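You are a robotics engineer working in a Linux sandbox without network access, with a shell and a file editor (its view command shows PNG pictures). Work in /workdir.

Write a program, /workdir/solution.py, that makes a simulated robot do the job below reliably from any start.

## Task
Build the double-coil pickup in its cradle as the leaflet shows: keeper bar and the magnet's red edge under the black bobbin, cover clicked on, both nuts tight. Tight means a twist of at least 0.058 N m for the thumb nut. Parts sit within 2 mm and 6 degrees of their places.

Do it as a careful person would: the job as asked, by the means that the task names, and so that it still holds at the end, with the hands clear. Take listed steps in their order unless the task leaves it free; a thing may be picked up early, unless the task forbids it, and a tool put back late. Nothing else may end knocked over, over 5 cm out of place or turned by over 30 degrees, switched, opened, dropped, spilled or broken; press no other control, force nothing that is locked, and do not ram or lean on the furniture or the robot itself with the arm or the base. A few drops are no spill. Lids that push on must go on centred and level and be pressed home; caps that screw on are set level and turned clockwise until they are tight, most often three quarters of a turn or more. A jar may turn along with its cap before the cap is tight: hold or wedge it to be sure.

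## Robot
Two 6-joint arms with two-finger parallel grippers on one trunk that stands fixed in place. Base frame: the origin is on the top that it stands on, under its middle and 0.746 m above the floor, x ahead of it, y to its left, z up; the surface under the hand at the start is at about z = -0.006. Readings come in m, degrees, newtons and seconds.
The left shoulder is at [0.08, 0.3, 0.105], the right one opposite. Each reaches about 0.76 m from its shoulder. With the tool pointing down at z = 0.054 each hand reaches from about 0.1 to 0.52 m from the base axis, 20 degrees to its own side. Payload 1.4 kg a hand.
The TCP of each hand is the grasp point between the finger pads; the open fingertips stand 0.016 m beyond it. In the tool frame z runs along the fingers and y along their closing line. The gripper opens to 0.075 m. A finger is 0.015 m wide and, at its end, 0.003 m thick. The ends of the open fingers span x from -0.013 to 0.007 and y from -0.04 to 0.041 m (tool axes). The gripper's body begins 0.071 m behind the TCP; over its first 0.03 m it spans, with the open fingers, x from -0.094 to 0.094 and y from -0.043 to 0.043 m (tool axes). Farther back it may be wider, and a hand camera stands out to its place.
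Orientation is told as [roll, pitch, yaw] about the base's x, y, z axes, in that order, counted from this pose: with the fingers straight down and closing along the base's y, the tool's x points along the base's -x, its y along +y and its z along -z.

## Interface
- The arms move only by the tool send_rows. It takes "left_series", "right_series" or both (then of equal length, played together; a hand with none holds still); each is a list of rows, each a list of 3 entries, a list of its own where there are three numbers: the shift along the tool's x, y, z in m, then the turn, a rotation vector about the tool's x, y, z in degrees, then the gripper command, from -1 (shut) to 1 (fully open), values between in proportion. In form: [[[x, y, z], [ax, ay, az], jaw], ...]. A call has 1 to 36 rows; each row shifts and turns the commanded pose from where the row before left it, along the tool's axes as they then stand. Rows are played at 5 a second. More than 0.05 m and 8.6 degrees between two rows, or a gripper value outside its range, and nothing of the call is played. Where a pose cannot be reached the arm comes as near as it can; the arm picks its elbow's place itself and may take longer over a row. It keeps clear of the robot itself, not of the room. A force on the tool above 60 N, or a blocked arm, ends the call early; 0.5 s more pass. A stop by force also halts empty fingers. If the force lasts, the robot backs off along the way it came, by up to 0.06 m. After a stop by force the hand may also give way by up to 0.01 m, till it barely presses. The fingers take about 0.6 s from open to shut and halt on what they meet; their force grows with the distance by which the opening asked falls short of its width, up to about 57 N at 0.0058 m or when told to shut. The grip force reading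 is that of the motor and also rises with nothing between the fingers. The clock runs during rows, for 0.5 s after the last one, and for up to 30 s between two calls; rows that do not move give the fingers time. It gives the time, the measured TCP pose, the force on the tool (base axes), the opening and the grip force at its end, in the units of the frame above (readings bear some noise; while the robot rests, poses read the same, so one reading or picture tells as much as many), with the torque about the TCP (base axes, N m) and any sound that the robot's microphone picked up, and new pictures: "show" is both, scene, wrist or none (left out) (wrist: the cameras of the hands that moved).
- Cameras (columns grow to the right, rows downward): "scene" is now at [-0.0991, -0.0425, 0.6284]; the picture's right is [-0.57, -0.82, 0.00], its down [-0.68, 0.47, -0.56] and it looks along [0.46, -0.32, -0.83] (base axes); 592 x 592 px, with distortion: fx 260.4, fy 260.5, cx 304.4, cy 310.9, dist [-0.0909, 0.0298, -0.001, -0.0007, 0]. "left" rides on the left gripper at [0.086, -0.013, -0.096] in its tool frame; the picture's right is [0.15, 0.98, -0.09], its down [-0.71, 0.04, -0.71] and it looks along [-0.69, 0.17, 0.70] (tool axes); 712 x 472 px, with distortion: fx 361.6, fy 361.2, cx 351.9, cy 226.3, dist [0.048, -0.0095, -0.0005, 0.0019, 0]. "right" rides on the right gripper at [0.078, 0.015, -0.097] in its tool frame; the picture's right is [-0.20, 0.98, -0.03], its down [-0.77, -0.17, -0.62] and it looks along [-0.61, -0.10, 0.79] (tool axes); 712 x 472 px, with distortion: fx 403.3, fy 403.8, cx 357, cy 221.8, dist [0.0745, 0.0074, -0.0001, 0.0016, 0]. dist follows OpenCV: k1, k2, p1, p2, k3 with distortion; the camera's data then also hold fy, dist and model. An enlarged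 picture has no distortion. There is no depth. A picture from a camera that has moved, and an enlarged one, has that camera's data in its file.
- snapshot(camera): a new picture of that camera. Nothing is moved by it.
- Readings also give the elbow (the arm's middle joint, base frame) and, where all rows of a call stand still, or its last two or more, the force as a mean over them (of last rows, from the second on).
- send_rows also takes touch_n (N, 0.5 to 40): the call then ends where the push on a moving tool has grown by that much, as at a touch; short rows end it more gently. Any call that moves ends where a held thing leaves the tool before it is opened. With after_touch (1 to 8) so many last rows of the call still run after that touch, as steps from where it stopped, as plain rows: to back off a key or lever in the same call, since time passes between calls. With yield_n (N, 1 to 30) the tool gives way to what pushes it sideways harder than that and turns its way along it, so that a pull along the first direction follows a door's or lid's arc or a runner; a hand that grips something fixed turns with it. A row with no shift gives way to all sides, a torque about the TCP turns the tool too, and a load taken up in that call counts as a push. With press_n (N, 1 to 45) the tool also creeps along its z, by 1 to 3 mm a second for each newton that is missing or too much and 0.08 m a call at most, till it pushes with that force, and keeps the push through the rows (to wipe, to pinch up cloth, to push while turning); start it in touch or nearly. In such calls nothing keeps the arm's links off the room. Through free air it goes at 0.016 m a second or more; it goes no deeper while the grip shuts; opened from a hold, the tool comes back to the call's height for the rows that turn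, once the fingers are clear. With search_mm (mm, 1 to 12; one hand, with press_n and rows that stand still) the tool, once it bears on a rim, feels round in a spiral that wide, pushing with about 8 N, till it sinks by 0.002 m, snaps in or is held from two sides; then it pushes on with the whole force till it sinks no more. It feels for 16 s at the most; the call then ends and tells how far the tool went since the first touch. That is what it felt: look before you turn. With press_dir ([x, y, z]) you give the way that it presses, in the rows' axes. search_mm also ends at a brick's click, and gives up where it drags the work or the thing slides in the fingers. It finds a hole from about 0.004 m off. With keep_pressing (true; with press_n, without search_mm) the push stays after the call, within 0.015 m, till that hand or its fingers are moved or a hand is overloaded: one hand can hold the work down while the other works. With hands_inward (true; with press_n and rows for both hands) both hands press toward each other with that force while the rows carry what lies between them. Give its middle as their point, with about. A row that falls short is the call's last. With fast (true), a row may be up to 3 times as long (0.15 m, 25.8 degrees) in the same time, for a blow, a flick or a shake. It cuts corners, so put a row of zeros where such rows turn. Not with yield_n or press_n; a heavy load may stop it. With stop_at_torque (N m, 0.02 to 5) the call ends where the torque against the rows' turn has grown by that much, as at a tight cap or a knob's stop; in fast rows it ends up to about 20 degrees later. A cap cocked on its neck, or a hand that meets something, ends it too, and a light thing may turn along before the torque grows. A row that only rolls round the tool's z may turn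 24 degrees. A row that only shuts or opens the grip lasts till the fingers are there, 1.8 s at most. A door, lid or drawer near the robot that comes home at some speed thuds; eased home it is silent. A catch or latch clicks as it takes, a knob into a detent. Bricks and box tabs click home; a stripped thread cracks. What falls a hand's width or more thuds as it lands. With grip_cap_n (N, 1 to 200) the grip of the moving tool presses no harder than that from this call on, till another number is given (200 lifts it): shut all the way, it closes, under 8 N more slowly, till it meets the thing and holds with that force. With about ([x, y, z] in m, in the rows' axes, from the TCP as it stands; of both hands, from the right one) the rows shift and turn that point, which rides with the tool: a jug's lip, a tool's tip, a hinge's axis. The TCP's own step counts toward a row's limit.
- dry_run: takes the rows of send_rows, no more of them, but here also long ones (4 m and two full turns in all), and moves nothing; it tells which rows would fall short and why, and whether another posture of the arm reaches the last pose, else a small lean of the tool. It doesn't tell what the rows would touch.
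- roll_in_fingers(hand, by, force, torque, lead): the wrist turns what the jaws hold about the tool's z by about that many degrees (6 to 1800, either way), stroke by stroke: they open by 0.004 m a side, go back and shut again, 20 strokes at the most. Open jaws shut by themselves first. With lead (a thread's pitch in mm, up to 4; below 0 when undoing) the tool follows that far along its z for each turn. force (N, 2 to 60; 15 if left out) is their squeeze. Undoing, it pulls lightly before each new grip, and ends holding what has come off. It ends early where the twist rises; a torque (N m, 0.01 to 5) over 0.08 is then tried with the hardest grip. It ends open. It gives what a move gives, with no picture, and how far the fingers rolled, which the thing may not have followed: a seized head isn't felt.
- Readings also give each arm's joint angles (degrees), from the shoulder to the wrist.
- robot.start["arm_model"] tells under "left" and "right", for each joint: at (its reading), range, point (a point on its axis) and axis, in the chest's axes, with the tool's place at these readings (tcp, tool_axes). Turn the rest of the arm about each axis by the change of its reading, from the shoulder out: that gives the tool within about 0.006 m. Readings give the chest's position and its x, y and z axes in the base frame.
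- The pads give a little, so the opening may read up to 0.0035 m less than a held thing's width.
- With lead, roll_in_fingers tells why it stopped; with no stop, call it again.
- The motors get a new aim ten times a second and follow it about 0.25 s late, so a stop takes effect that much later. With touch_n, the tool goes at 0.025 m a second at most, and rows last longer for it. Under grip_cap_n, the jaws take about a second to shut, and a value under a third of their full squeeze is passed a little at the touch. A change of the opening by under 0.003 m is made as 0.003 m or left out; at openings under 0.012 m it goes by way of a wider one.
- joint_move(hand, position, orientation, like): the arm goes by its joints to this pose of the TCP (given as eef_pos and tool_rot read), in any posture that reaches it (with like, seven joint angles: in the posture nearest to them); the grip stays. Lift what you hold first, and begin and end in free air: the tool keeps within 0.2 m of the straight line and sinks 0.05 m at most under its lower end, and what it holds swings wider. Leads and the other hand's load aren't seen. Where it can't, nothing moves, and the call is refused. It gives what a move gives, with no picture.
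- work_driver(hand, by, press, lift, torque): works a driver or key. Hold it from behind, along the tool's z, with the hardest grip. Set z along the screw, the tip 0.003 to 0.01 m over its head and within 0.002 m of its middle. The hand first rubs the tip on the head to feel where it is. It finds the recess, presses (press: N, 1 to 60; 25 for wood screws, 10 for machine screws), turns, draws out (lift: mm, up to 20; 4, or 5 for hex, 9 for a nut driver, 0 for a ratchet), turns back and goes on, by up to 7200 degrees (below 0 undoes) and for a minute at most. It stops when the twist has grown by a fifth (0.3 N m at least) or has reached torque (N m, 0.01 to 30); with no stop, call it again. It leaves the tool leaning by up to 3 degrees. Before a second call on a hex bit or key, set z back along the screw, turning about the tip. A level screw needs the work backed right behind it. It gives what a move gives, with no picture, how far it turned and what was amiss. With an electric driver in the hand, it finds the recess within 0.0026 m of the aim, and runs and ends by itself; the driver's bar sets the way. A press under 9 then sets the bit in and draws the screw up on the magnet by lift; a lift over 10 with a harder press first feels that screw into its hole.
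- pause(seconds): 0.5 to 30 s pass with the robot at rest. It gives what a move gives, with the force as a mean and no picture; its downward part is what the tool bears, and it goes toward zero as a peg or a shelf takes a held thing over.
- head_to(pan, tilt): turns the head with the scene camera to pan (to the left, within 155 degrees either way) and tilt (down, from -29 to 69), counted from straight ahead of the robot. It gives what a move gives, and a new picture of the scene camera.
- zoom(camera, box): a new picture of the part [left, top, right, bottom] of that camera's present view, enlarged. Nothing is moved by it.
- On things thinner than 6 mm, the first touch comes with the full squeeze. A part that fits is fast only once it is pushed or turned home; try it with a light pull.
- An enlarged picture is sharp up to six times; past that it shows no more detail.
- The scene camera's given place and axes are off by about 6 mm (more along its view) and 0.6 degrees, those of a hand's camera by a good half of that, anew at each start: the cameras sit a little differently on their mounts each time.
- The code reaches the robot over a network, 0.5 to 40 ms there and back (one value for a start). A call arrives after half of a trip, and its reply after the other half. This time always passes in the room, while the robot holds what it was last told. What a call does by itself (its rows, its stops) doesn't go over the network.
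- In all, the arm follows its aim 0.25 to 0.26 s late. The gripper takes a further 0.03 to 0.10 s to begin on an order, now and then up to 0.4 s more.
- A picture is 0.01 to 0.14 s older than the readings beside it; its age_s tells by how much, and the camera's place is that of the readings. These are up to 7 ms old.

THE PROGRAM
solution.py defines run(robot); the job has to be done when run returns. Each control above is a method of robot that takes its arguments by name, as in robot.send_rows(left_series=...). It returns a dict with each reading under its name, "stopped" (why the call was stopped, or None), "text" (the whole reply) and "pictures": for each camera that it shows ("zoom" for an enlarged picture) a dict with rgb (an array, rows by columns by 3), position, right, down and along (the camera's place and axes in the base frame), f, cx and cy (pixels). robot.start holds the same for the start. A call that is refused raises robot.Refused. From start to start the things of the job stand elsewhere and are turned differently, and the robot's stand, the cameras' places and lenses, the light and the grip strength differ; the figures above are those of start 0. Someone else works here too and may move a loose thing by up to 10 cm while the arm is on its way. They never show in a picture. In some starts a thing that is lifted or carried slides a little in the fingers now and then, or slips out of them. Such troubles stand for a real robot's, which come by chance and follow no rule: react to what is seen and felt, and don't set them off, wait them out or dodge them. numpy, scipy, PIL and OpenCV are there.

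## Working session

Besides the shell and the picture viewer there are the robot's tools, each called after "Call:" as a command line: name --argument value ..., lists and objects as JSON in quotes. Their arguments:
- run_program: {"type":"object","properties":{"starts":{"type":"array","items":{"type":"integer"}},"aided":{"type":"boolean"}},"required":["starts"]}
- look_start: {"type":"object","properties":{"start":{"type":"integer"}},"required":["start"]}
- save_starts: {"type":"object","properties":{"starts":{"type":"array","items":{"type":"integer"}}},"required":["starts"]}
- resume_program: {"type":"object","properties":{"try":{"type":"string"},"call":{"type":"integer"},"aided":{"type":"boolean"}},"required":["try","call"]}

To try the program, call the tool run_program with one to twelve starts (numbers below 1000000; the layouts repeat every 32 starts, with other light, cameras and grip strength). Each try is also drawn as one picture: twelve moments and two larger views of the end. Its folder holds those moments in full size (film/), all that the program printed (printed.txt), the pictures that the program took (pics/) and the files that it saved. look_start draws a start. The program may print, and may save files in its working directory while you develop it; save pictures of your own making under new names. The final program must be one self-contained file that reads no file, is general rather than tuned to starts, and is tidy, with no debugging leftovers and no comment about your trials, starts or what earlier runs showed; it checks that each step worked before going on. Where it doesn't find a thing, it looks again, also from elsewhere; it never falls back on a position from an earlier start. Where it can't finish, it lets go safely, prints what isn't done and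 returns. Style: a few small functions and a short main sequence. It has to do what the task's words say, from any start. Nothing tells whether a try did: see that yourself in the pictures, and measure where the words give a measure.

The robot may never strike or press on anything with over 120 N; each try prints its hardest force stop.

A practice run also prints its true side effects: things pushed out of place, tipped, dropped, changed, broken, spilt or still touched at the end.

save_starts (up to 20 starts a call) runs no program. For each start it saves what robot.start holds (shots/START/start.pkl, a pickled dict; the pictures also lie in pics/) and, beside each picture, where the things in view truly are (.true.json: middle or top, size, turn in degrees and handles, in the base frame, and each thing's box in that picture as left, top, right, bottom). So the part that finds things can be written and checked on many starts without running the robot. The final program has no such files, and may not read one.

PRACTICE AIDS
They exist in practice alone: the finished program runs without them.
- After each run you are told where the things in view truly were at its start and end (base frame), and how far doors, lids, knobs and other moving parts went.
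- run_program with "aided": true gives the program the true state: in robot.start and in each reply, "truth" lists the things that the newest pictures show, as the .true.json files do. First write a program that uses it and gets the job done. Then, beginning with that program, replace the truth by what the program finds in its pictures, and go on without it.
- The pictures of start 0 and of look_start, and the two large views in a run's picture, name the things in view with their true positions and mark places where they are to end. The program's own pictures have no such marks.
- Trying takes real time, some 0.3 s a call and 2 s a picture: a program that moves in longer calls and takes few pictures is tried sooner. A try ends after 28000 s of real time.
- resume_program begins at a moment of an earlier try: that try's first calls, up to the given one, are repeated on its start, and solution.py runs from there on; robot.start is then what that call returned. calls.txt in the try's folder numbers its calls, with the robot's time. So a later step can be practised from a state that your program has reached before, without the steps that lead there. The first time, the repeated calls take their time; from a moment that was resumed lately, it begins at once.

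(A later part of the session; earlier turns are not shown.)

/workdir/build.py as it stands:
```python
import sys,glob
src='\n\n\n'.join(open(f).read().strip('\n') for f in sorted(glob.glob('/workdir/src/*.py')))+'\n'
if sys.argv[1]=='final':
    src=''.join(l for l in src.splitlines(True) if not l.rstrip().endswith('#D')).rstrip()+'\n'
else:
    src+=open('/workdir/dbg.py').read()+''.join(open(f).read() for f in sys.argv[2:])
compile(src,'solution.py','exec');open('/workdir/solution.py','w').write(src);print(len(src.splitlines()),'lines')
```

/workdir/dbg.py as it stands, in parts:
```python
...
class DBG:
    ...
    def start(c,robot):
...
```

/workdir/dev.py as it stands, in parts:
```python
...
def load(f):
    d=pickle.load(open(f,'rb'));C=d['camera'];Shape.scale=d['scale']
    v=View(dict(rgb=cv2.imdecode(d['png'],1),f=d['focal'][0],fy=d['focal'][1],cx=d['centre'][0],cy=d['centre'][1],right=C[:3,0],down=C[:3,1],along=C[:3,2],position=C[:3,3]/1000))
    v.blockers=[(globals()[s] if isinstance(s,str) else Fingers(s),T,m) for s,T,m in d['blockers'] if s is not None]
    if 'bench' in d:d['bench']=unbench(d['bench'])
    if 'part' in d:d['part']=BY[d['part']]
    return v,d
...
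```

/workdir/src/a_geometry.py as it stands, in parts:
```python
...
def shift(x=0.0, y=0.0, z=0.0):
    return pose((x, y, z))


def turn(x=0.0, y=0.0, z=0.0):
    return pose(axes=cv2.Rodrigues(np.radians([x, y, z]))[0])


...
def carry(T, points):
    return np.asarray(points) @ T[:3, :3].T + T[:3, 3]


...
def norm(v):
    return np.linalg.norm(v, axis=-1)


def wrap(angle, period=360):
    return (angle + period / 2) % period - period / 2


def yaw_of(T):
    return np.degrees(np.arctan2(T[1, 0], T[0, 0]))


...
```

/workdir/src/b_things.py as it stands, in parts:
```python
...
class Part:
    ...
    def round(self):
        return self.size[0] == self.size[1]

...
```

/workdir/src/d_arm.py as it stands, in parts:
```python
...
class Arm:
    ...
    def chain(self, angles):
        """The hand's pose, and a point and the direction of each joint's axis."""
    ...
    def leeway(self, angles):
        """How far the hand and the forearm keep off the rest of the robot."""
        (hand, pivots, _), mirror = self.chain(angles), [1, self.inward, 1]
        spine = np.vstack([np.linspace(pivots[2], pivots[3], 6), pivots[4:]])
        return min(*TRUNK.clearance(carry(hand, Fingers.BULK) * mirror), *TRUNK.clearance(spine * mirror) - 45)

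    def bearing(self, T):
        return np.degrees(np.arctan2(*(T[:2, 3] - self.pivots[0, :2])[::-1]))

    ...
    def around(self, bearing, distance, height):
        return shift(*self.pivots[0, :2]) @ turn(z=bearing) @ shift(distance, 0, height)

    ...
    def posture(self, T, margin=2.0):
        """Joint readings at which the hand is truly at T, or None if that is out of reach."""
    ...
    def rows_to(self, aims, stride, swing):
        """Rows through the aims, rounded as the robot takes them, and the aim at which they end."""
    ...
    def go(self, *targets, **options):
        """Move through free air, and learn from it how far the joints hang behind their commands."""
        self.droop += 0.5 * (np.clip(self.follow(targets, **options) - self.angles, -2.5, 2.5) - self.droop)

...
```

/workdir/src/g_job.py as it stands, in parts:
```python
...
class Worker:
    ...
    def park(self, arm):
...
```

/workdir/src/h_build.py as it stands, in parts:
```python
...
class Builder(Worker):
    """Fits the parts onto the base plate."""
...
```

Call:
run_program --starts '[194,195,203,205,214,216]'

```text
start 194: the program ran to its end; ended at 1538 s after 834 calls; force stops 0; side effects: none; picture: runs/051_start194/film.png
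truly, at the start (base frame, m): maple spacer middle [0.324, -0.191, 0.013], turned 90.0 degrees; steel keeper bar middle [0.275, -0.196, 0.013], turned 96.0 degrees; bar magnet middle [0.384, -0.174, 0.013], turned 77.0 degrees; black bobbin middle [0.392, -0.007, -0.001], turned -177.0 degrees; cream bobbin middle [0.143, -0.095, -0.004], turned -8.0 degrees; mounting ring middle [0.333, -0.455, 0.013], turned -101.0 degrees; pickup cover middle [0.229, -0.294, 0.005], turned 103.0 degrees; control plate leaflet middle [0.502, 0.316, 0.124], turned -80.0 degrees; alloy jig middle [0.267, 0.278, 0.014], turned -80.0 degrees; control plate work board middle [0.267, 0.278, 0.005], turned -80.0 degrees; black dome knob middle [0.337, 0.113, 0.021], turned -80.0 degrees; folded red t-shirt middle [0.298, -0.792, 0.02], turned -79.0 degrees; folded red t-shirt middle [0.314, -0.784, -0.001], turned -81.0 degrees; brass control plate middle [0.284, 0.487, 0.013], turned -80.0 degrees; large ring nut middle [0.246, 0.129, 0.015], turned -80.0 degrees; cream dome knob middle [0.346, 0.057, 0.021], turned -80.0 degrees
truly, at the end (base frame, m): black bobbin middle [0.359, -0.31, 0.031], turned -80.0 degrees; cream bobbin middle [0.342, -0.313, 0.031], turned 100.0 degrees; mounting ring middle [0.351, -0.311, 0.032], turned 100.0 degrees; pickup cover middle [0.351, -0.311, 0.03], turned -80.0 degrees; thumb nut middle [0.344, -0.27, 0.04], turned -121.0 degrees; thumb nut middle [0.358, -0.352, 0.04], turned -178.0 degrees; green tone pot middle [0.19, 0.411, 0.027], turned -80.0 degrees; alloy jig middle [0.267, 0.278, 0.014], turned -80.0 degrees; brass control plate middle [0.284, 0.487, 0.013], turned -80.0 degrees; control plate work board middle [0.267, 0.278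, 0.005], turned -80.0 degrees; control plate leaflet middle [0.502, 0.316, 0.124], turned -80.0 degrees; large ring nut middle [0.246, 0.129, 0.015], turned -80.0 degrees; black dome knob middle [0.337, 0.113, 0.021], turned -80.0 degrees; small black ring nut middle [0.255, 0.077, 0.015], turned -80.0 degrees; cream dome knob middle [0.346, 0.057, 0.021], turned -80.0 degrees

start 195: the program ran to its end; ended at 1664 s after 846 calls; force stops 0; side effects: none; picture: runs/051_start195/film.png
truly, at the start (base frame, m): maple spacer middle [0.259, -0.189, 0.015], turned -76.0 degrees; steel keeper bar middle [0.311, -0.177, 0.015], turned 86.0 degrees; bar magnet middle [0.363, -0.177, 0.015], turned 101.0 degrees; black bobbin middle [0.425, -0.027, -0.001], turned 97.0 degrees; cream bobbin middle [0.309, -0.036, 0.012], turned 40.0 degrees; mounting ring middle [0.305, -0.441, 0.016], turned -101.0 degrees; pickup cover middle [0.228, -0.464, 0.001], turned 91.0 degrees; control plate leaflet middle [0.509, 0.313, 0.117], turned -83.0 degrees; alloy jig middle [0.257, 0.282, 0.016], turned -83.0 degrees; control plate work board middle [0.257, 0.282, 0.007], turned -83.0 degrees; folded red t-shirt middle [0.254, -0.781, 0.023], turned -82.0 degrees; folded red t-shirt middle [0.27, -0.774, 0.002], turned -84.0 degrees; black dome knob middle [0.317, 0.121, 0.023], turned -83.0 degrees; brass control plate middle [0.281, 0.482, 0.015], turned -83.0 degrees; large ring nut middle [0.23, 0.14, 0.017], turned -83.0 degrees; cream dome knob middle [0.324, 0.066, 0.023], turned -83.0 degrees
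truly, at the end (base frame, m): black bobbin middle [0.34, -0.302, 0.033], turned -83.0 degrees; cream bobbin middle [0.323, -0.304, 0.033], turned 97.0 degrees; mounting ring middle [0.332, -0.304, 0.035], turned 97.0 degrees; pickup cover middle [0.331, -0.303, 0.033], turned -83.0 degrees; thumb nut middle [0.326, -0.262, 0.042], turned -138.0 degrees; thumb nut middle [0.336, -0.344, 0.042], turned 13.0 degrees; green tone pot middle [0.188, 0.413, 0.029], turned -83.0 degrees; brass control plate middle [0.281, 0.482, 0.015], turned -83.0 degrees; alloy jig middle [0.257, 0.282, 0.016], turned -83.0 degrees; control plate work board middle [0.257, 0.282, 0.007], turned -83.0 degrees; control plate leaflet middle [0.509, 0.313, 0.117], turned -83.0 degrees; large ring nut middle [0.23, 0.14, 0.017], turned -83.0 degrees; black dome knob middle [0.317, 0.121, 0.023], turned -83.0 degrees; small black ring nut middle [0.237, 0.089, 0.017], turned -83.0 degrees; cream dome knob middle [0.324, 0.066, 0.023], turned -83.0 degrees; small silver ring nut middle [0.243, 0.038, 0.017], turned -83.0 degrees

start 203: the program ran to its end; ended at 1524 s after 862 calls; force stops 0; side effects: none; picture: runs/051_start203/film.png
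truly, at the start (base frame, m): maple spacer middle [0.239, -0.004, 0.013], turned 102.0 degrees; steel keeper bar middle [0.296, 0.01, 0.013], turned -88.0 degrees; bar magnet middle [0.349, 0.028, 0.013], turned -69.0 degrees; black bobbin middle [0.375, 0.194, -0.001], turned 104.0 degrees; cream bobbin middle [0.19, 0.103, 0.01], turned -156.0 degrees; mounting ring middle [0.322, -0.255, 0.014], turned 109.0 degrees; height sleeve middle [0.317, -0.357, 0.019], turned -77.0 degrees; height sleeve middle [0.359, -0.347, 0.019], turned -77.0 degrees; pickup cover middle [0.221, -0.094, 0.012], turned -126.0 degrees; thumb nut middle [0.401, -0.337, 0.016], turned 142.0 degrees; thumb nut middle [0.444, -0.327, 0.016], turned -71.0 degrees; cream dome knob middle [0.277, 0.262, 0.019], turned -77.0 degrees; black dome knob middle [0.265, 0.314, 0.019], turned -77.0 degrees; small silver ring nut middle [0.202, 0.227, 0.013], turned -77.0 degrees; pickup base plate middle [0.326, -0.112, 0.029], turned -77.0 degrees; humbucker work board middle [0.326, -0.112, 0.006], turned -77.0 degrees
truly, at the end (base frame, m): black bobbin middle [0.334, -0.11, 0.032], turned -77.0 degrees; cream bobbin middle [0.316, -0.114, 0.031], turned -77.0 degrees; mounting ring middle [0.326, -0.112, 0.033], turned -77.0 degrees; pickup cover middle [0.326, -0.113, 0.031], turned -76.0 degrees; thumb nut middle [0.316, -0.072, 0.04], turned -26.0 degrees; thumb nut middle [0.335, -0.153, 0.04], turned 73.0 degrees; black dome knob middle [0.265, 0.314, 0.019], turned -77.0 degrees; large ring nut middle [0.18, 0.323, 0.013], turned -77.0 degrees; alloy jig middle [0.191, 0.463, 0.013], turned -77.0 degrees; control plate work board middle [0.191, 0.463, 0.004], turned -77.0 degrees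; cream dome knob middle [0.277, 0.262, 0.019], turned -77.0 degrees; small black ring nut middle [0.191, 0.275, 0.013], turned -77.0 degrees; small silver ring nut middle [0.202, 0.227, 0.013], turned -77.0 degrees; control plate leaflet middle [0.438, 0.521, 0.127], turned -77.0 degrees; double-coil pickup leaflet middle [0.532, 0.041, 0.127], turned -76.0 degrees

start 205: the program ran to its end; ended at 1329 s after 747 calls; force stops 0; side effects: none; picture: runs/051_start205/film.png
truly, at the start (base frame, m): maple spacer middle [0.285, -0.184, 0.018], turned -87.0 degrees; steel keeper bar middle [0.235, -0.186, 0.018], turned -94.0 degrees; bar magnet middle [0.338, -0.181, 0.018], turned -76.0 degrees; black bobbin middle [0.177, -0.057, 0.009], turned 64.0 degrees; cream bobbin middle [0.285, -0.065, 0.015], turned -47.0 degrees; mounting ring middle [0.258, -0.447, 0.019], turned 104.0 degrees; height sleeve middle [0.231, -0.549, 0.024], turned -89.0 degrees; height sleeve middle [0.275, -0.548, 0.024], turned -89.0 degrees; pickup cover middle [0.176, -0.417, 0.012], turned -76.0 degrees; control plate leaflet middle [0.54, 0.281, 0.123], turned -89.0 degrees; alloy jig middle [0.286, 0.278, 0.018], turned -89.0 degrees; control plate work board middle [0.286, 0.278, 0.009], turned -89.0 degrees; folded red t-shirt middle [0.163, -0.777, 0.025], turned -88.0 degrees; folded red t-shirt middle [0.18, -0.772, 0.005], turned -91.0 degrees; brass control plate middle [0.332, 0.468, 0.017], turned -89.0 degrees; black dome knob middle [0.326, 0.117, 0.024], turned -89.0 degrees
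truly, at the end (base frame, m): black bobbin middle [0.303, -0.311, 0.037], turned 90.0 degrees; cream bobbin middle [0.284, -0.311, 0.037], turned -90.0 degrees; mounting ring middle [0.294, -0.311, 0.038], turned -90.0 degrees; pickup cover middle [0.294, -0.311, 0.036], turned 90.0 degrees; thumb nut middle [0.294, -0.269, 0.045], turned -158.0 degrees; thumb nut middle [0.294, -0.353, 0.045], turned -34.0 degrees; green tone pot middle [0.234, 0.412, 0.03], turned -89.0 degrees; blue volume pot middle [0.234, 0.461, 0.03], turned -89.0 degrees; toggle switch middle [0.236, 0.511, 0.034], turned -89.0 degrees; brass control plate middle [0.332, 0.468, 0.017], turned -89.0 degrees; alloy jig middle [0.286, 0.278, 0.018], turned -89.0 degrees; control plate work board middle [0.286, 0.278, 0.009], turned -89.0 degrees; large ring nut middle [0.245, 0.145, 0.019], turned -89.0 degrees; black dome knob middle [0.326, 0.117, 0.024], turned -89.0 degrees; control plate leaflet middle [0.54, 0.281, 0.123], turned -89.0 degrees; small black ring nut middle [0.246, 0.095, 0.019], turned -89.0 degrees

start 214: the program ran to its end; ended at 1367 s after 771 calls; force stops 0; side effects: none; picture: runs/051_start214/film.png
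truly, at the start (base frame, m): maple spacer middle [0.209, 0.053, 0.014], turned 74.0 degrees; steel keeper bar middle [0.258, 0.062, 0.014], turned 105.0 degrees; bar magnet middle [0.319, 0.076, 0.014], turned -67.0 degrees; black bobbin middle [0.292, 0.191, 0.011], turned 93.0 degrees; cream bobbin middle [0.185, 0.199, 0.012], turned -38.0 degrees; mounting ring middle [0.276, -0.198, 0.015], turned 112.0 degrees; pickup cover middle [0.13, -0.058, 0.0], turned -137.0 degrees; thumb nut middle [0.348, -0.276, 0.017], turned -44.0 degrees; thumb nut middle [0.389, -0.269, 0.017], turned -118.0 degrees; cream dome knob middle [0.272, 0.295, 0.024], turned -80.0 degrees; black dome knob middle [0.262, 0.354, 0.024], turned -80.0 degrees; double-coil pickup leaflet middle [0.524, -0.122, 0.116], turned -80.0 degrees; small silver ring nut middle [0.186, 0.261, 0.018], turned -80.0 degrees; small black ring nut middle [0.177, 0.315, 0.018], turned -80.0 degrees; control plate leaflet middle [0.439, 0.568, 0.116], turned -80.0 degrees; pickup base plate middle [0.289, -0.056, 0.029], turned -80.0 degrees
truly, at the end (base frame, m): black bobbin middle [0.296, -0.053, 0.032], turned 100.0 degrees; cream bobbin middle [0.279, -0.056, 0.032], turned 100.0 degrees; mounting ring middle [0.288, -0.055, 0.033], turned -80.0 degrees; pickup cover middle [0.288, -0.055, 0.031], turned -80.0 degrees; thumb nut middle [0.281, -0.015, 0.04], turned -51.0 degrees; thumb nut middle [0.295, -0.094, 0.04], turned 170.0 degrees; black dome knob middle [0.262, 0.354, 0.024], turned -80.0 degrees; cream dome knob middle [0.272, 0.295, 0.024], turned -80.0 degrees; small black ring nut middle [0.177, 0.315, 0.018], turned -80.0 degrees; small silver ring nut middle [0.186, 0.261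, 0.018], turned -80.0 degrees; alloy jig middle [0.189, 0.525, 0.017], turned -80.0 degrees; control plate work board middle [0.189, 0.525, 0.007], turned -80.0 degrees; control plate leaflet middle [0.439, 0.568, 0.116], turned -80.0 degrees; folded red t-shirt middle [0.233, -0.537, 0.022], turned -79.0 degrees; folded red t-shirt middle [0.249, -0.529, 0.001], turned -82.0 degrees

start 216: the program ran to its end; ended at 1687 s after 887 calls; force stops 0; side effects: none; picture: runs/051_start216/film.png
truly, at the start (base frame, m): maple spacer middle [0.306, -0.01, 0.012], turned -72.0 degrees; steel keeper bar middle [0.26, -0.022, 0.012], turned 94.0 degrees; bar magnet middle [0.362, 0.002, 0.012], turned 100.0 degrees; black bobbin middle [0.394, 0.144, 0.006], turned 55.0 degrees; cream bobbin middle [0.278, 0.141, -0.001], turned 16.0 degrees; mounting ring middle [0.321, -0.271, 0.013], turned -43.0 degrees; height sleeve middle [0.312, -0.365, 0.018], turned -80.0 degrees; height sleeve middle [0.353, -0.358, 0.018], turned -80.0 degrees; pickup cover middle [0.227, -0.132, 0.009], turned -156.0 degrees; thumb nut middle [0.394, -0.351, 0.016], turned 135.0 degrees; thumb nut middle [0.435, -0.344, 0.016], turned -79.0 degrees; black dome knob middle [0.309, 0.279, 0.023], turned -80.0 degrees; cream dome knob middle [0.319, 0.22, 0.023], turned -80.0 degrees; pickup base plate middle [0.335, -0.13, 0.027], turned -80.0 degrees; small black ring nut middle [0.223, 0.241, 0.017], turned -80.0 degrees; large ring nut middle [0.214, 0.296, 0.017], turned -80.0 degrees
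truly, at the end (base frame, m): black bobbin middle [0.344, -0.128, 0.03], turned 99.0 degrees; cream bobbin middle [0.326, -0.131, 0.03], turned 99.0 degrees; mounting ring middle [0.336, -0.129, 0.032], turned 99.0 degrees; pickup cover middle [0.335, -0.13, 0.03], turned -81.0 degrees; thumb nut middle [0.329, -0.09, 0.039], turned 42.0 degrees; thumb nut middle [0.342, -0.17, 0.039], turned 105.0 degrees; alloy jig middle [0.237, 0.452, 0.016], turned -80.0 degrees; control plate work board middle [0.237, 0.452, 0.006], turned -80.0 degrees; large ring nut middle [0.214, 0.296, 0.017], turned -80.0 degrees; black dome knob middle [0.309, 0.279, 0.023], turned -80.0 degrees; small black ring nut middle [0.224, 0.241, 0.017], turned -80.0 degrees; cream dome knob middle [0.319, 0.22, 0.023], turned -80.0 degrees; small silver ring nut middle [0.233, 0.186, 0.017], turned -80.0 degrees; control plate leaflet middle [0.487, 0.494, 0.134], turned -80.0 degrees
```

```bash
cd /workdir; cat runs/051_start194/pics/$(ls runs/051_start194/pics | grep json | tail -1) | head -c 600; echo; for d in runs/051*; do echo -n "$d printed=$(wc -c < $d/printed.txt) "; grep -v -E "send_rows|zoom" $d/calls.txt | tail -n +3 | tr '\n' ';'; echo; done
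cat > check.py <<'E'
# montage of a final run's own pictures: bars+magnet, sleeves, last view; below: each nut's last four views
import sys,glob,json,cv2,numpy as np
def pics(r):
    fs=sorted([f for f in glob.glob(r+'/pics/*.png') if not f.split('/')[-1].startswith('000')],key=lambda f:int(f.split('/')[-1].split('_')[0]))
    calls=[l.split() for l in open(r+'/calls.txt')];pc=[c for c in calls if c[3] in('zoom','snapshot','head_to')];out=[]
    for c,f in zip(pc,fs):
        j=json.load(open(f[:-3]+'json'));p=np.array(j['position'])
        ray=np.array(j['along'])+np.array(j['right'])*(356-j['cx'])/j['f']+np.array(j['down'])*(236-j['cy'])/j['f']
        out.append(dict(n=int(c[0]),file=f,f=j['f'],z=p[2],at=(p+ray*(.03-p[2])/ray[2])[:2]))
    return out
def tile(p,size,t='',crop=None):
    im=cv2.imread(p['file']);im=im if crop is None else im[crop];im=cv2.resize(im,size,interpolation=cv2.INTER_AREA);t=f"{t} {p['n']}"
    cv2.putText(im,t,(3,14),0,.5,(0,0,0),3);cv2.putText(im,t,(3,14),0,.5,(0,255,255),1);return im
if __name__=='__main__':
    rows=[];nuts=[]
    for r in sys.argv[1:]:
        P=pics(r);G=[[]]
        for p in P:
            if p['z']<.4 and np.linalg.norm(p['at']-P[-1]['at'])<.06:G[-1].append(p)
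            elif G[-1]:G.append([])
        G=[g for g in G[1:] if len(g)>=3 and np.median(np.diff([p['n'] for p in g]))>2.5];print(r,[g[-1]['n'] for g in G])
        rows.append(np.hstack([tile(G[k][-1],(450,298),r[-3:]) for k in(2,4,7,-1)]))
        N=[[]]
        for p in G[-1]:
            if p['f']>1300:N[-1].append(p)
            elif N[-1]:N.append([])
        N=[n for n in N if len(n)>3];print('   strokes',[len(n)-1 for n in N])
        nuts.append(np.hstack([tile(p,(225,225),r[-3:],np.s_[110:410,206:506]) for n in N[-2:] for p in n[-4:]]))
    cv2.imwrite('tmp/check.jpg',np.vstack(rows));cv2.imwrite('tmp/nuts.jpg',np.vstack(nuts))
E
python3 check.py runs/051*
```

```text
{"position": [0.2661, -0.3089, 0.177], "right": [-0.0622, 0.9942, -0.0876], "down": [0.8107, 0.1015, 0.5765], "along": [0.5821, -0.0352, -0.8124], "f": 913.3, "cx": 320.6, "cy": 367.0, "age_s": 0.116}
runs/051_start194 printed=0 269 581.5 s joint_move;270 581.5 s snapshot;285 607.2 s joint_move;286 607.2 s snapshot;300 626.9 s joint_move;301 626.9 s snapshot;316 652.3 s joint_move;317 652.3 s snapshot;331 679.4 s joint_move;332 679.4 s snapshot;
runs/051_start195 printed=0 187 394.1 s snapshot;196 395.5 s snapshot;352 791.0 s snapshot;
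runs/051_start203 printed=0 
runs/051_start205 printed=0 
runs/051_start214 printed=0 
runs/051_start216 printed=0 255 544.4 s snapshot;
runs/051_start194 [75, 108, 166, 231, 262, 420, 460, 512, 551, 596, 833]
   strokes [14, 14]
runs/051_start195 [75, 106, 146, 309, 341, 417, 459, 503, 536, 579, 845]
   strokes [17, 17]
runs/051_start203 [74, 104, 183, 266, 301, 367, 423, 464, 503, 551, 861]
   strokes [17, 18]
runs/051_start205 [43, 79, 111, 166, 243, 265, 341, 382, 426, 462, 502, 746]
   strokes [15, 15]
runs/051_start214 [76, 118, 155, 219, 267, 331, 374, 422, 455, 499, 769]
   strokes [17, 17]
runs/051_start216 [81, 110, 149, 223, 351, 415, 460, 501, 532, 573, 886]
   strokes [18, 17]
```

View /workdir/tmp/check.jpg

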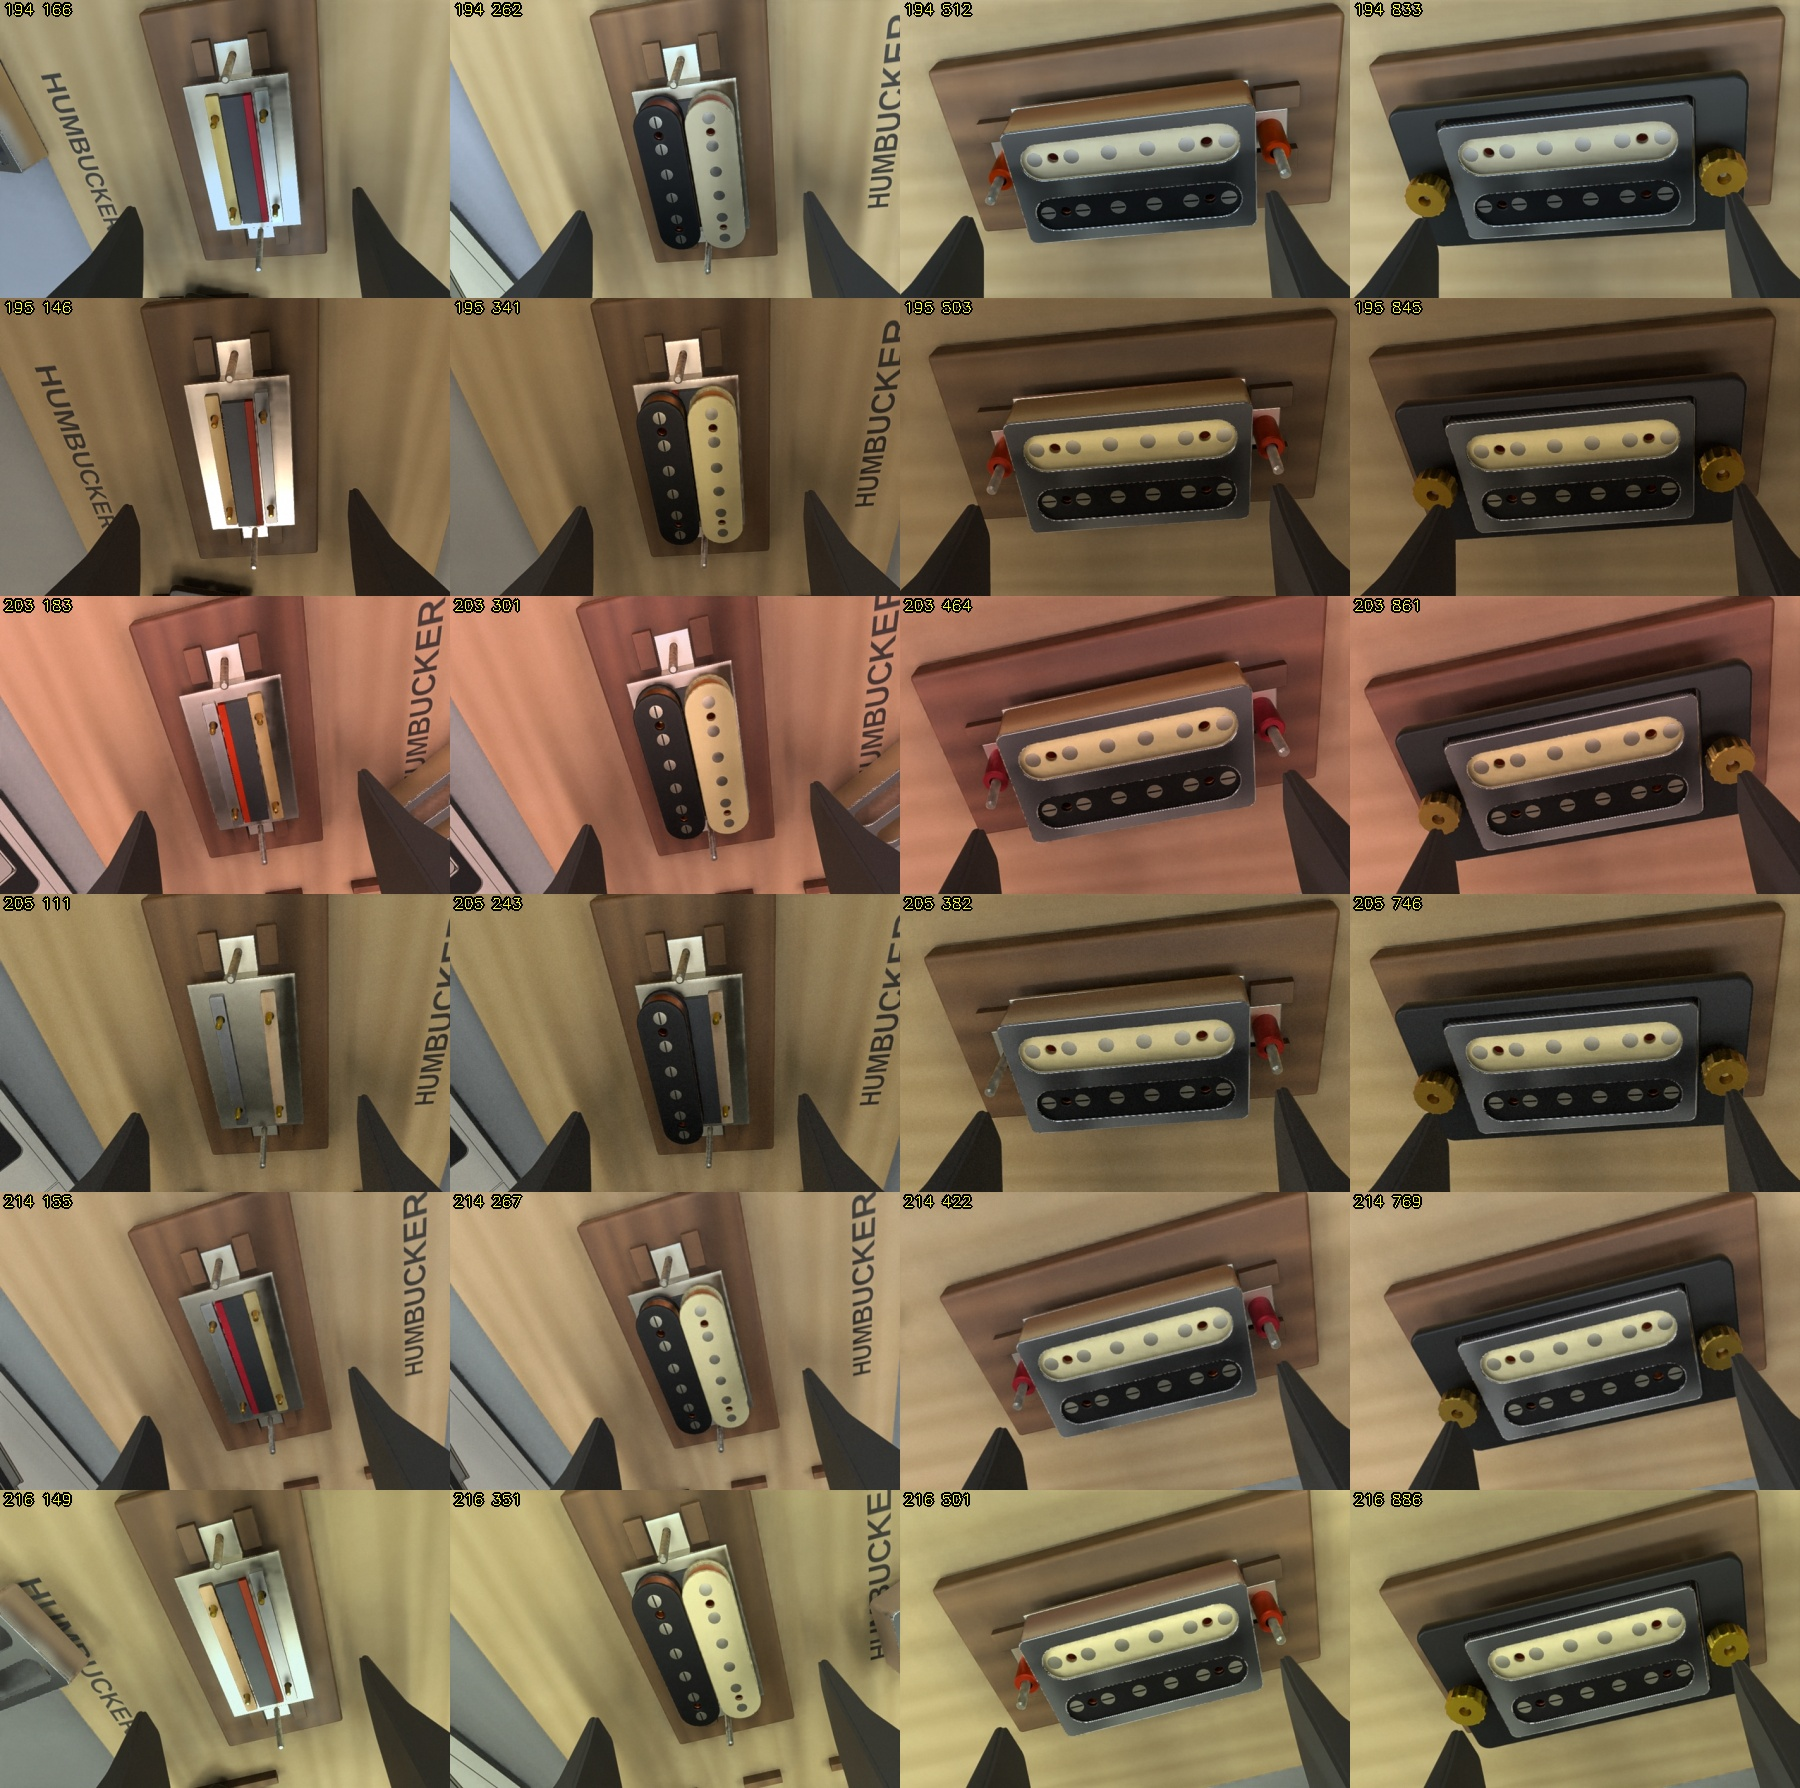

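View /workdir/tmp/nuts.jpg

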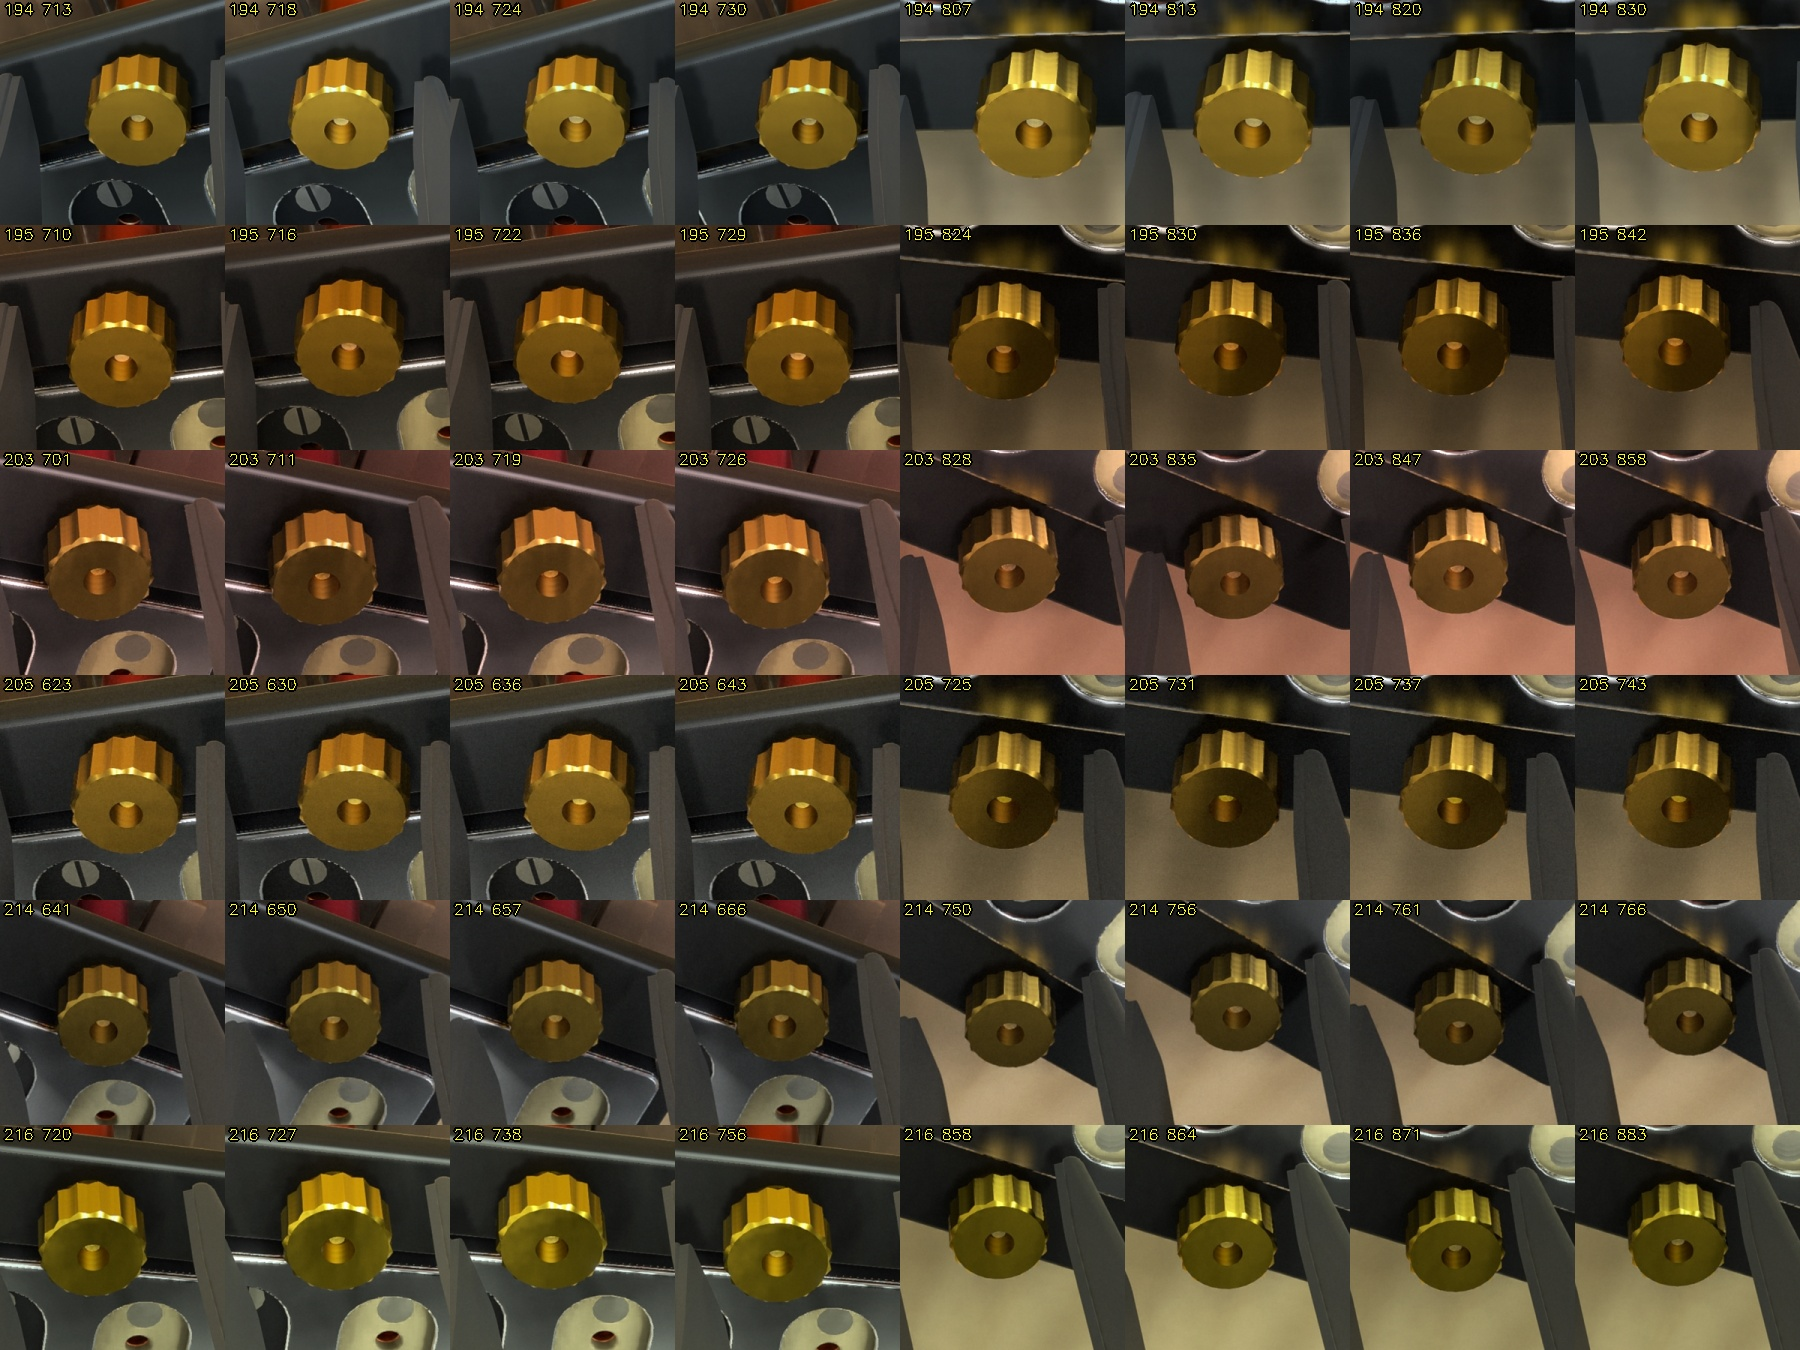

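```bash
cd /workdir; cat e_probe.py; ls runs/*/probe* 2>/dev/null; sed -n 260,345p runs/051_start194/calls.txt | awk '{printf "%s:%s ", $1,substr($4,1,1)}'; echo; sed -n 146,230p runs/051_start195/calls.txt | awk '{printf "%s:%s:%s ", $1,$2,substr($4,1,1)}'; echo; ./P <<'E'
from check import *
T=[]
for s,rs in((194,[(263,385)]),(195,[(147,215),(342,372)]),(216,[(224,285)])):
    P=pics(f'runs/051_start{s}');sel=[p for p in P if p['z']<.4 and any(a<=p['n']<=b for a,b in rs)]
    print(s,[(p['n'],(p['at']*1000).round().tolist()) for p in sel])
    T+=[tile(p,(300,199),str(s)) for p in sel]
while len(T)%6:T.append(T[0]*0)
cv2.imwrite('tmp/m.jpg',np.vstack([np.hstack(T[i:i+6]) for i in range(0,len(T),6)]))
E
```

```text
def run(robot):
    robot=DBG.start(robot)
    w=Worker(robot)
    for a in w.arms:w.park(a)
    a=w.right
    def tour():
        for b,r in ((-110,300),(-80,230),(-124,400)):
            a.go(a.within_reach(a.around(b,r,130)),wobble=True);print(gap(a.aim,a.read).round(1))
    tour()
    a.aim=shift(5,5,10)@a.aim;a.renew_aim();print(a.reply['text'][-150:],gap(a.aim,a.read).round(1))
    tour()
260:s 261:s 262:z 263:s 264:s 265:s 266:s 267:s 268:s 269:j 270:s 271:z 272:z 273:z 274:z 275:z 276:z 277:z 278:z 279:s 280:s 281:s 282:s 283:s 284:s 285:j 286:s 287:z 288:z 289:z 290:z 291:z 292:z 293:z 294:z 295:s 296:s 297:s 298:s 299:s 300:j 301:s 302:z 303:z 304:z 305:z 306:z 307:z 308:z 309:z 310:s 311:s 312:s 313:s 314:s 315:s 316:j 317:s 318:z 319:z 320:z 321:z 322:z 323:z 324:z 325:z 326:s 327:s 328:s 329:s 330:s 331:j 332:s 333:z 334:z 335:z 336:z 337:z 338:z 339:z 340:z 341:s 342:s 343:z 344:s 345:z 
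146:255.2:z 147:290.3:s 148:292.5:s 149:292.5:z 150:296.1:s 151:296.1:z 152:297.3:s 153:298.8:s 154:300.4:s 155:301.9:s 156:303.4:s 157:305.0:s 158:306.5:s 159:308.3:s 160:314.5:s 161:316.4:s 162:318.0:s 163:319.5:s 164:321.1:s 165:322.6:s 166:324.2:s 167:325.7:s 168:327.3:s 169:328.8:s 170:330.2:s 171:331.5:s 172:364.9:s 173:367.0:s 174:367.0:z 175:370.5:s 176:370.6:z 177:371.7:s 178:373.5:s 179:375.0:s 180:376.6:s 181:378.3:s 182:383.0:s 183:384.1:s 184:385.5:s 185:393.3:s 186:394.1:s 187:394.1:s 188:394.2:z 189:394.2:z 190:394.3:z 191:394.4:z 192:394.4:z 193:394.5:z 194:394.6:z 195:394.6:z 196:395.5:s 197:395.6:z 198:395.7:z 199:395.7:z 200:395.8:z 201:395.9:z 202:395.9:z 203:396.0:z 204:396.1:z 205:433.8:s 206:439.4:s 207:441.5:s 208:441.5:z 209:476.5:s 210:478.9:s 211:478.9:z 212:483.2:s 213:483.2:z 214:485.1:s 215:486.7:s 216:488.2:s 217:489.8:s 218:491.3:s 219:493.3:s 220:501.1:s 221:502.8:s 222:504.8:s 223:506.3:s 224:507.9:s 225:509.4:s 226:510.9:s 227:512.5:s 228:514.0:s 229:515.6:s 230:517.1:s 
194 [(343, [217.0, -280.0]), (345, [219.0, -279.0]), (364, [292.0, -127.0]), (366, [291.0, -124.0]), (375, [360.0, -321.0]), (383, [360.0, -323.0])]
195 [(149, [394.0, -19.0]), (151, [392.0, -18.0]), (174, [151.0, -166.0]), (176, [149.0, -171.0]), (208, [100.0, -168.0]), (211, [83.0, -175.0]), (213, [81.0, -172.0]), (344, [223.0, -450.0]), (346, [224.0, -451.0]), (363, [223.0, -450.0]), (365, [225.0, -451.0])]
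216 [(226, [277.0, 88.0]), (229, [270.0, 110.0]), (231, [273.0, 110.0]), (267, [278.0, 84.0]), (269, [276.0, 83.0])]
```

View /workdir/tmp/m.jpg

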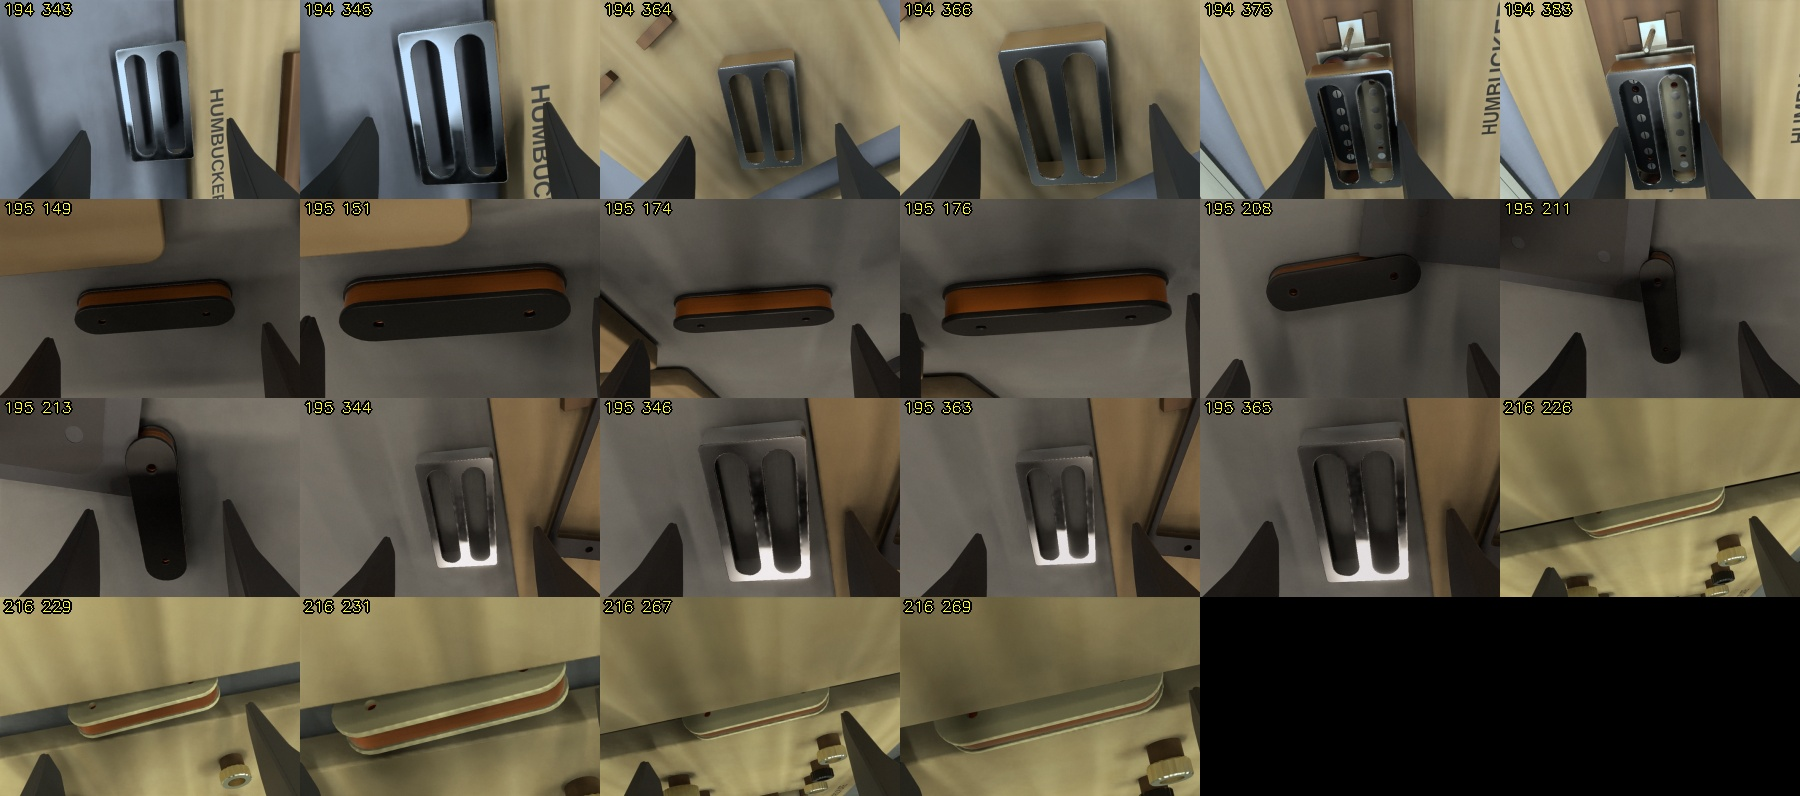

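```bash
cd /workdir; cat > e_guard.py <<'E'

def run(robot):
    import re
    b=Builder(robot);a=b.right
    for arm in b.arms:b.park(arm)
    a.go(a.around(-85,230,130),a.around(0,260,130))
    rng=np.random.default_rng(int(abs(robot.start['right_eef_pos'][2])*1e5));out=[];t0=time.time()
    while len(out)<900 and time.time()-t0<420:
        T=a.around(rng.uniform(-95,95),rng.uniform(105,260),0) if rng.random()<.8 else a.around(rng.uniform(55,92),rng.uniform(220,480),0)
        T=T@turn(z=rng.uniform(-115,115))
        if rng.random()<.6:T=T@turn(*carry(turn(z=rng.uniform(0,360)),(rng.uniform(0,36),0,0)))
        lee=a.leeway;a.leeway=lambda q:99
        Ts=[T@shift(z=z) for z in np.arange(100,-1,-4)];Q=[a.posture(P,3) for P in Ts];a.leeway=lee
        keep=[(P,q) for P,q in zip(Ts,Q) if q is not None]
        if len(keep)<12 or Q[-1] is None or a.leeway(keep[0][1])<-10:continue
        q0=keep[0][1];via=a.posture(a.around(np.clip(a.bearing(T),-60,50),270,110)@turn(z=np.clip(wrap(yaw_of(T)-a.bearing(T)),-100,100)))
        aims=[a.chain(a.angles+(via-a.angles)*k/4)[0] for k in(1,2,3,4)]+[a.chain(via+(q0-via)*k/4)[0] for k in(1,2,3)]+[P for P,q in keep]
        rows,_=a.rows_to(aims,1000,179)
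        try:x=robot.dry_run(right_series=rows)['text']
        except robot.Refused as e:x='REF '+str(e)
        out.append(([q for P,q in keep],x))
    pickle.dump(out,open('guard.pkl','wb'));print(len(out));print([x[-300:] for _,x in out if 'body' in x][:2])
E
python3 build.py dev e_guard.py
```

```text
1759 lines
```

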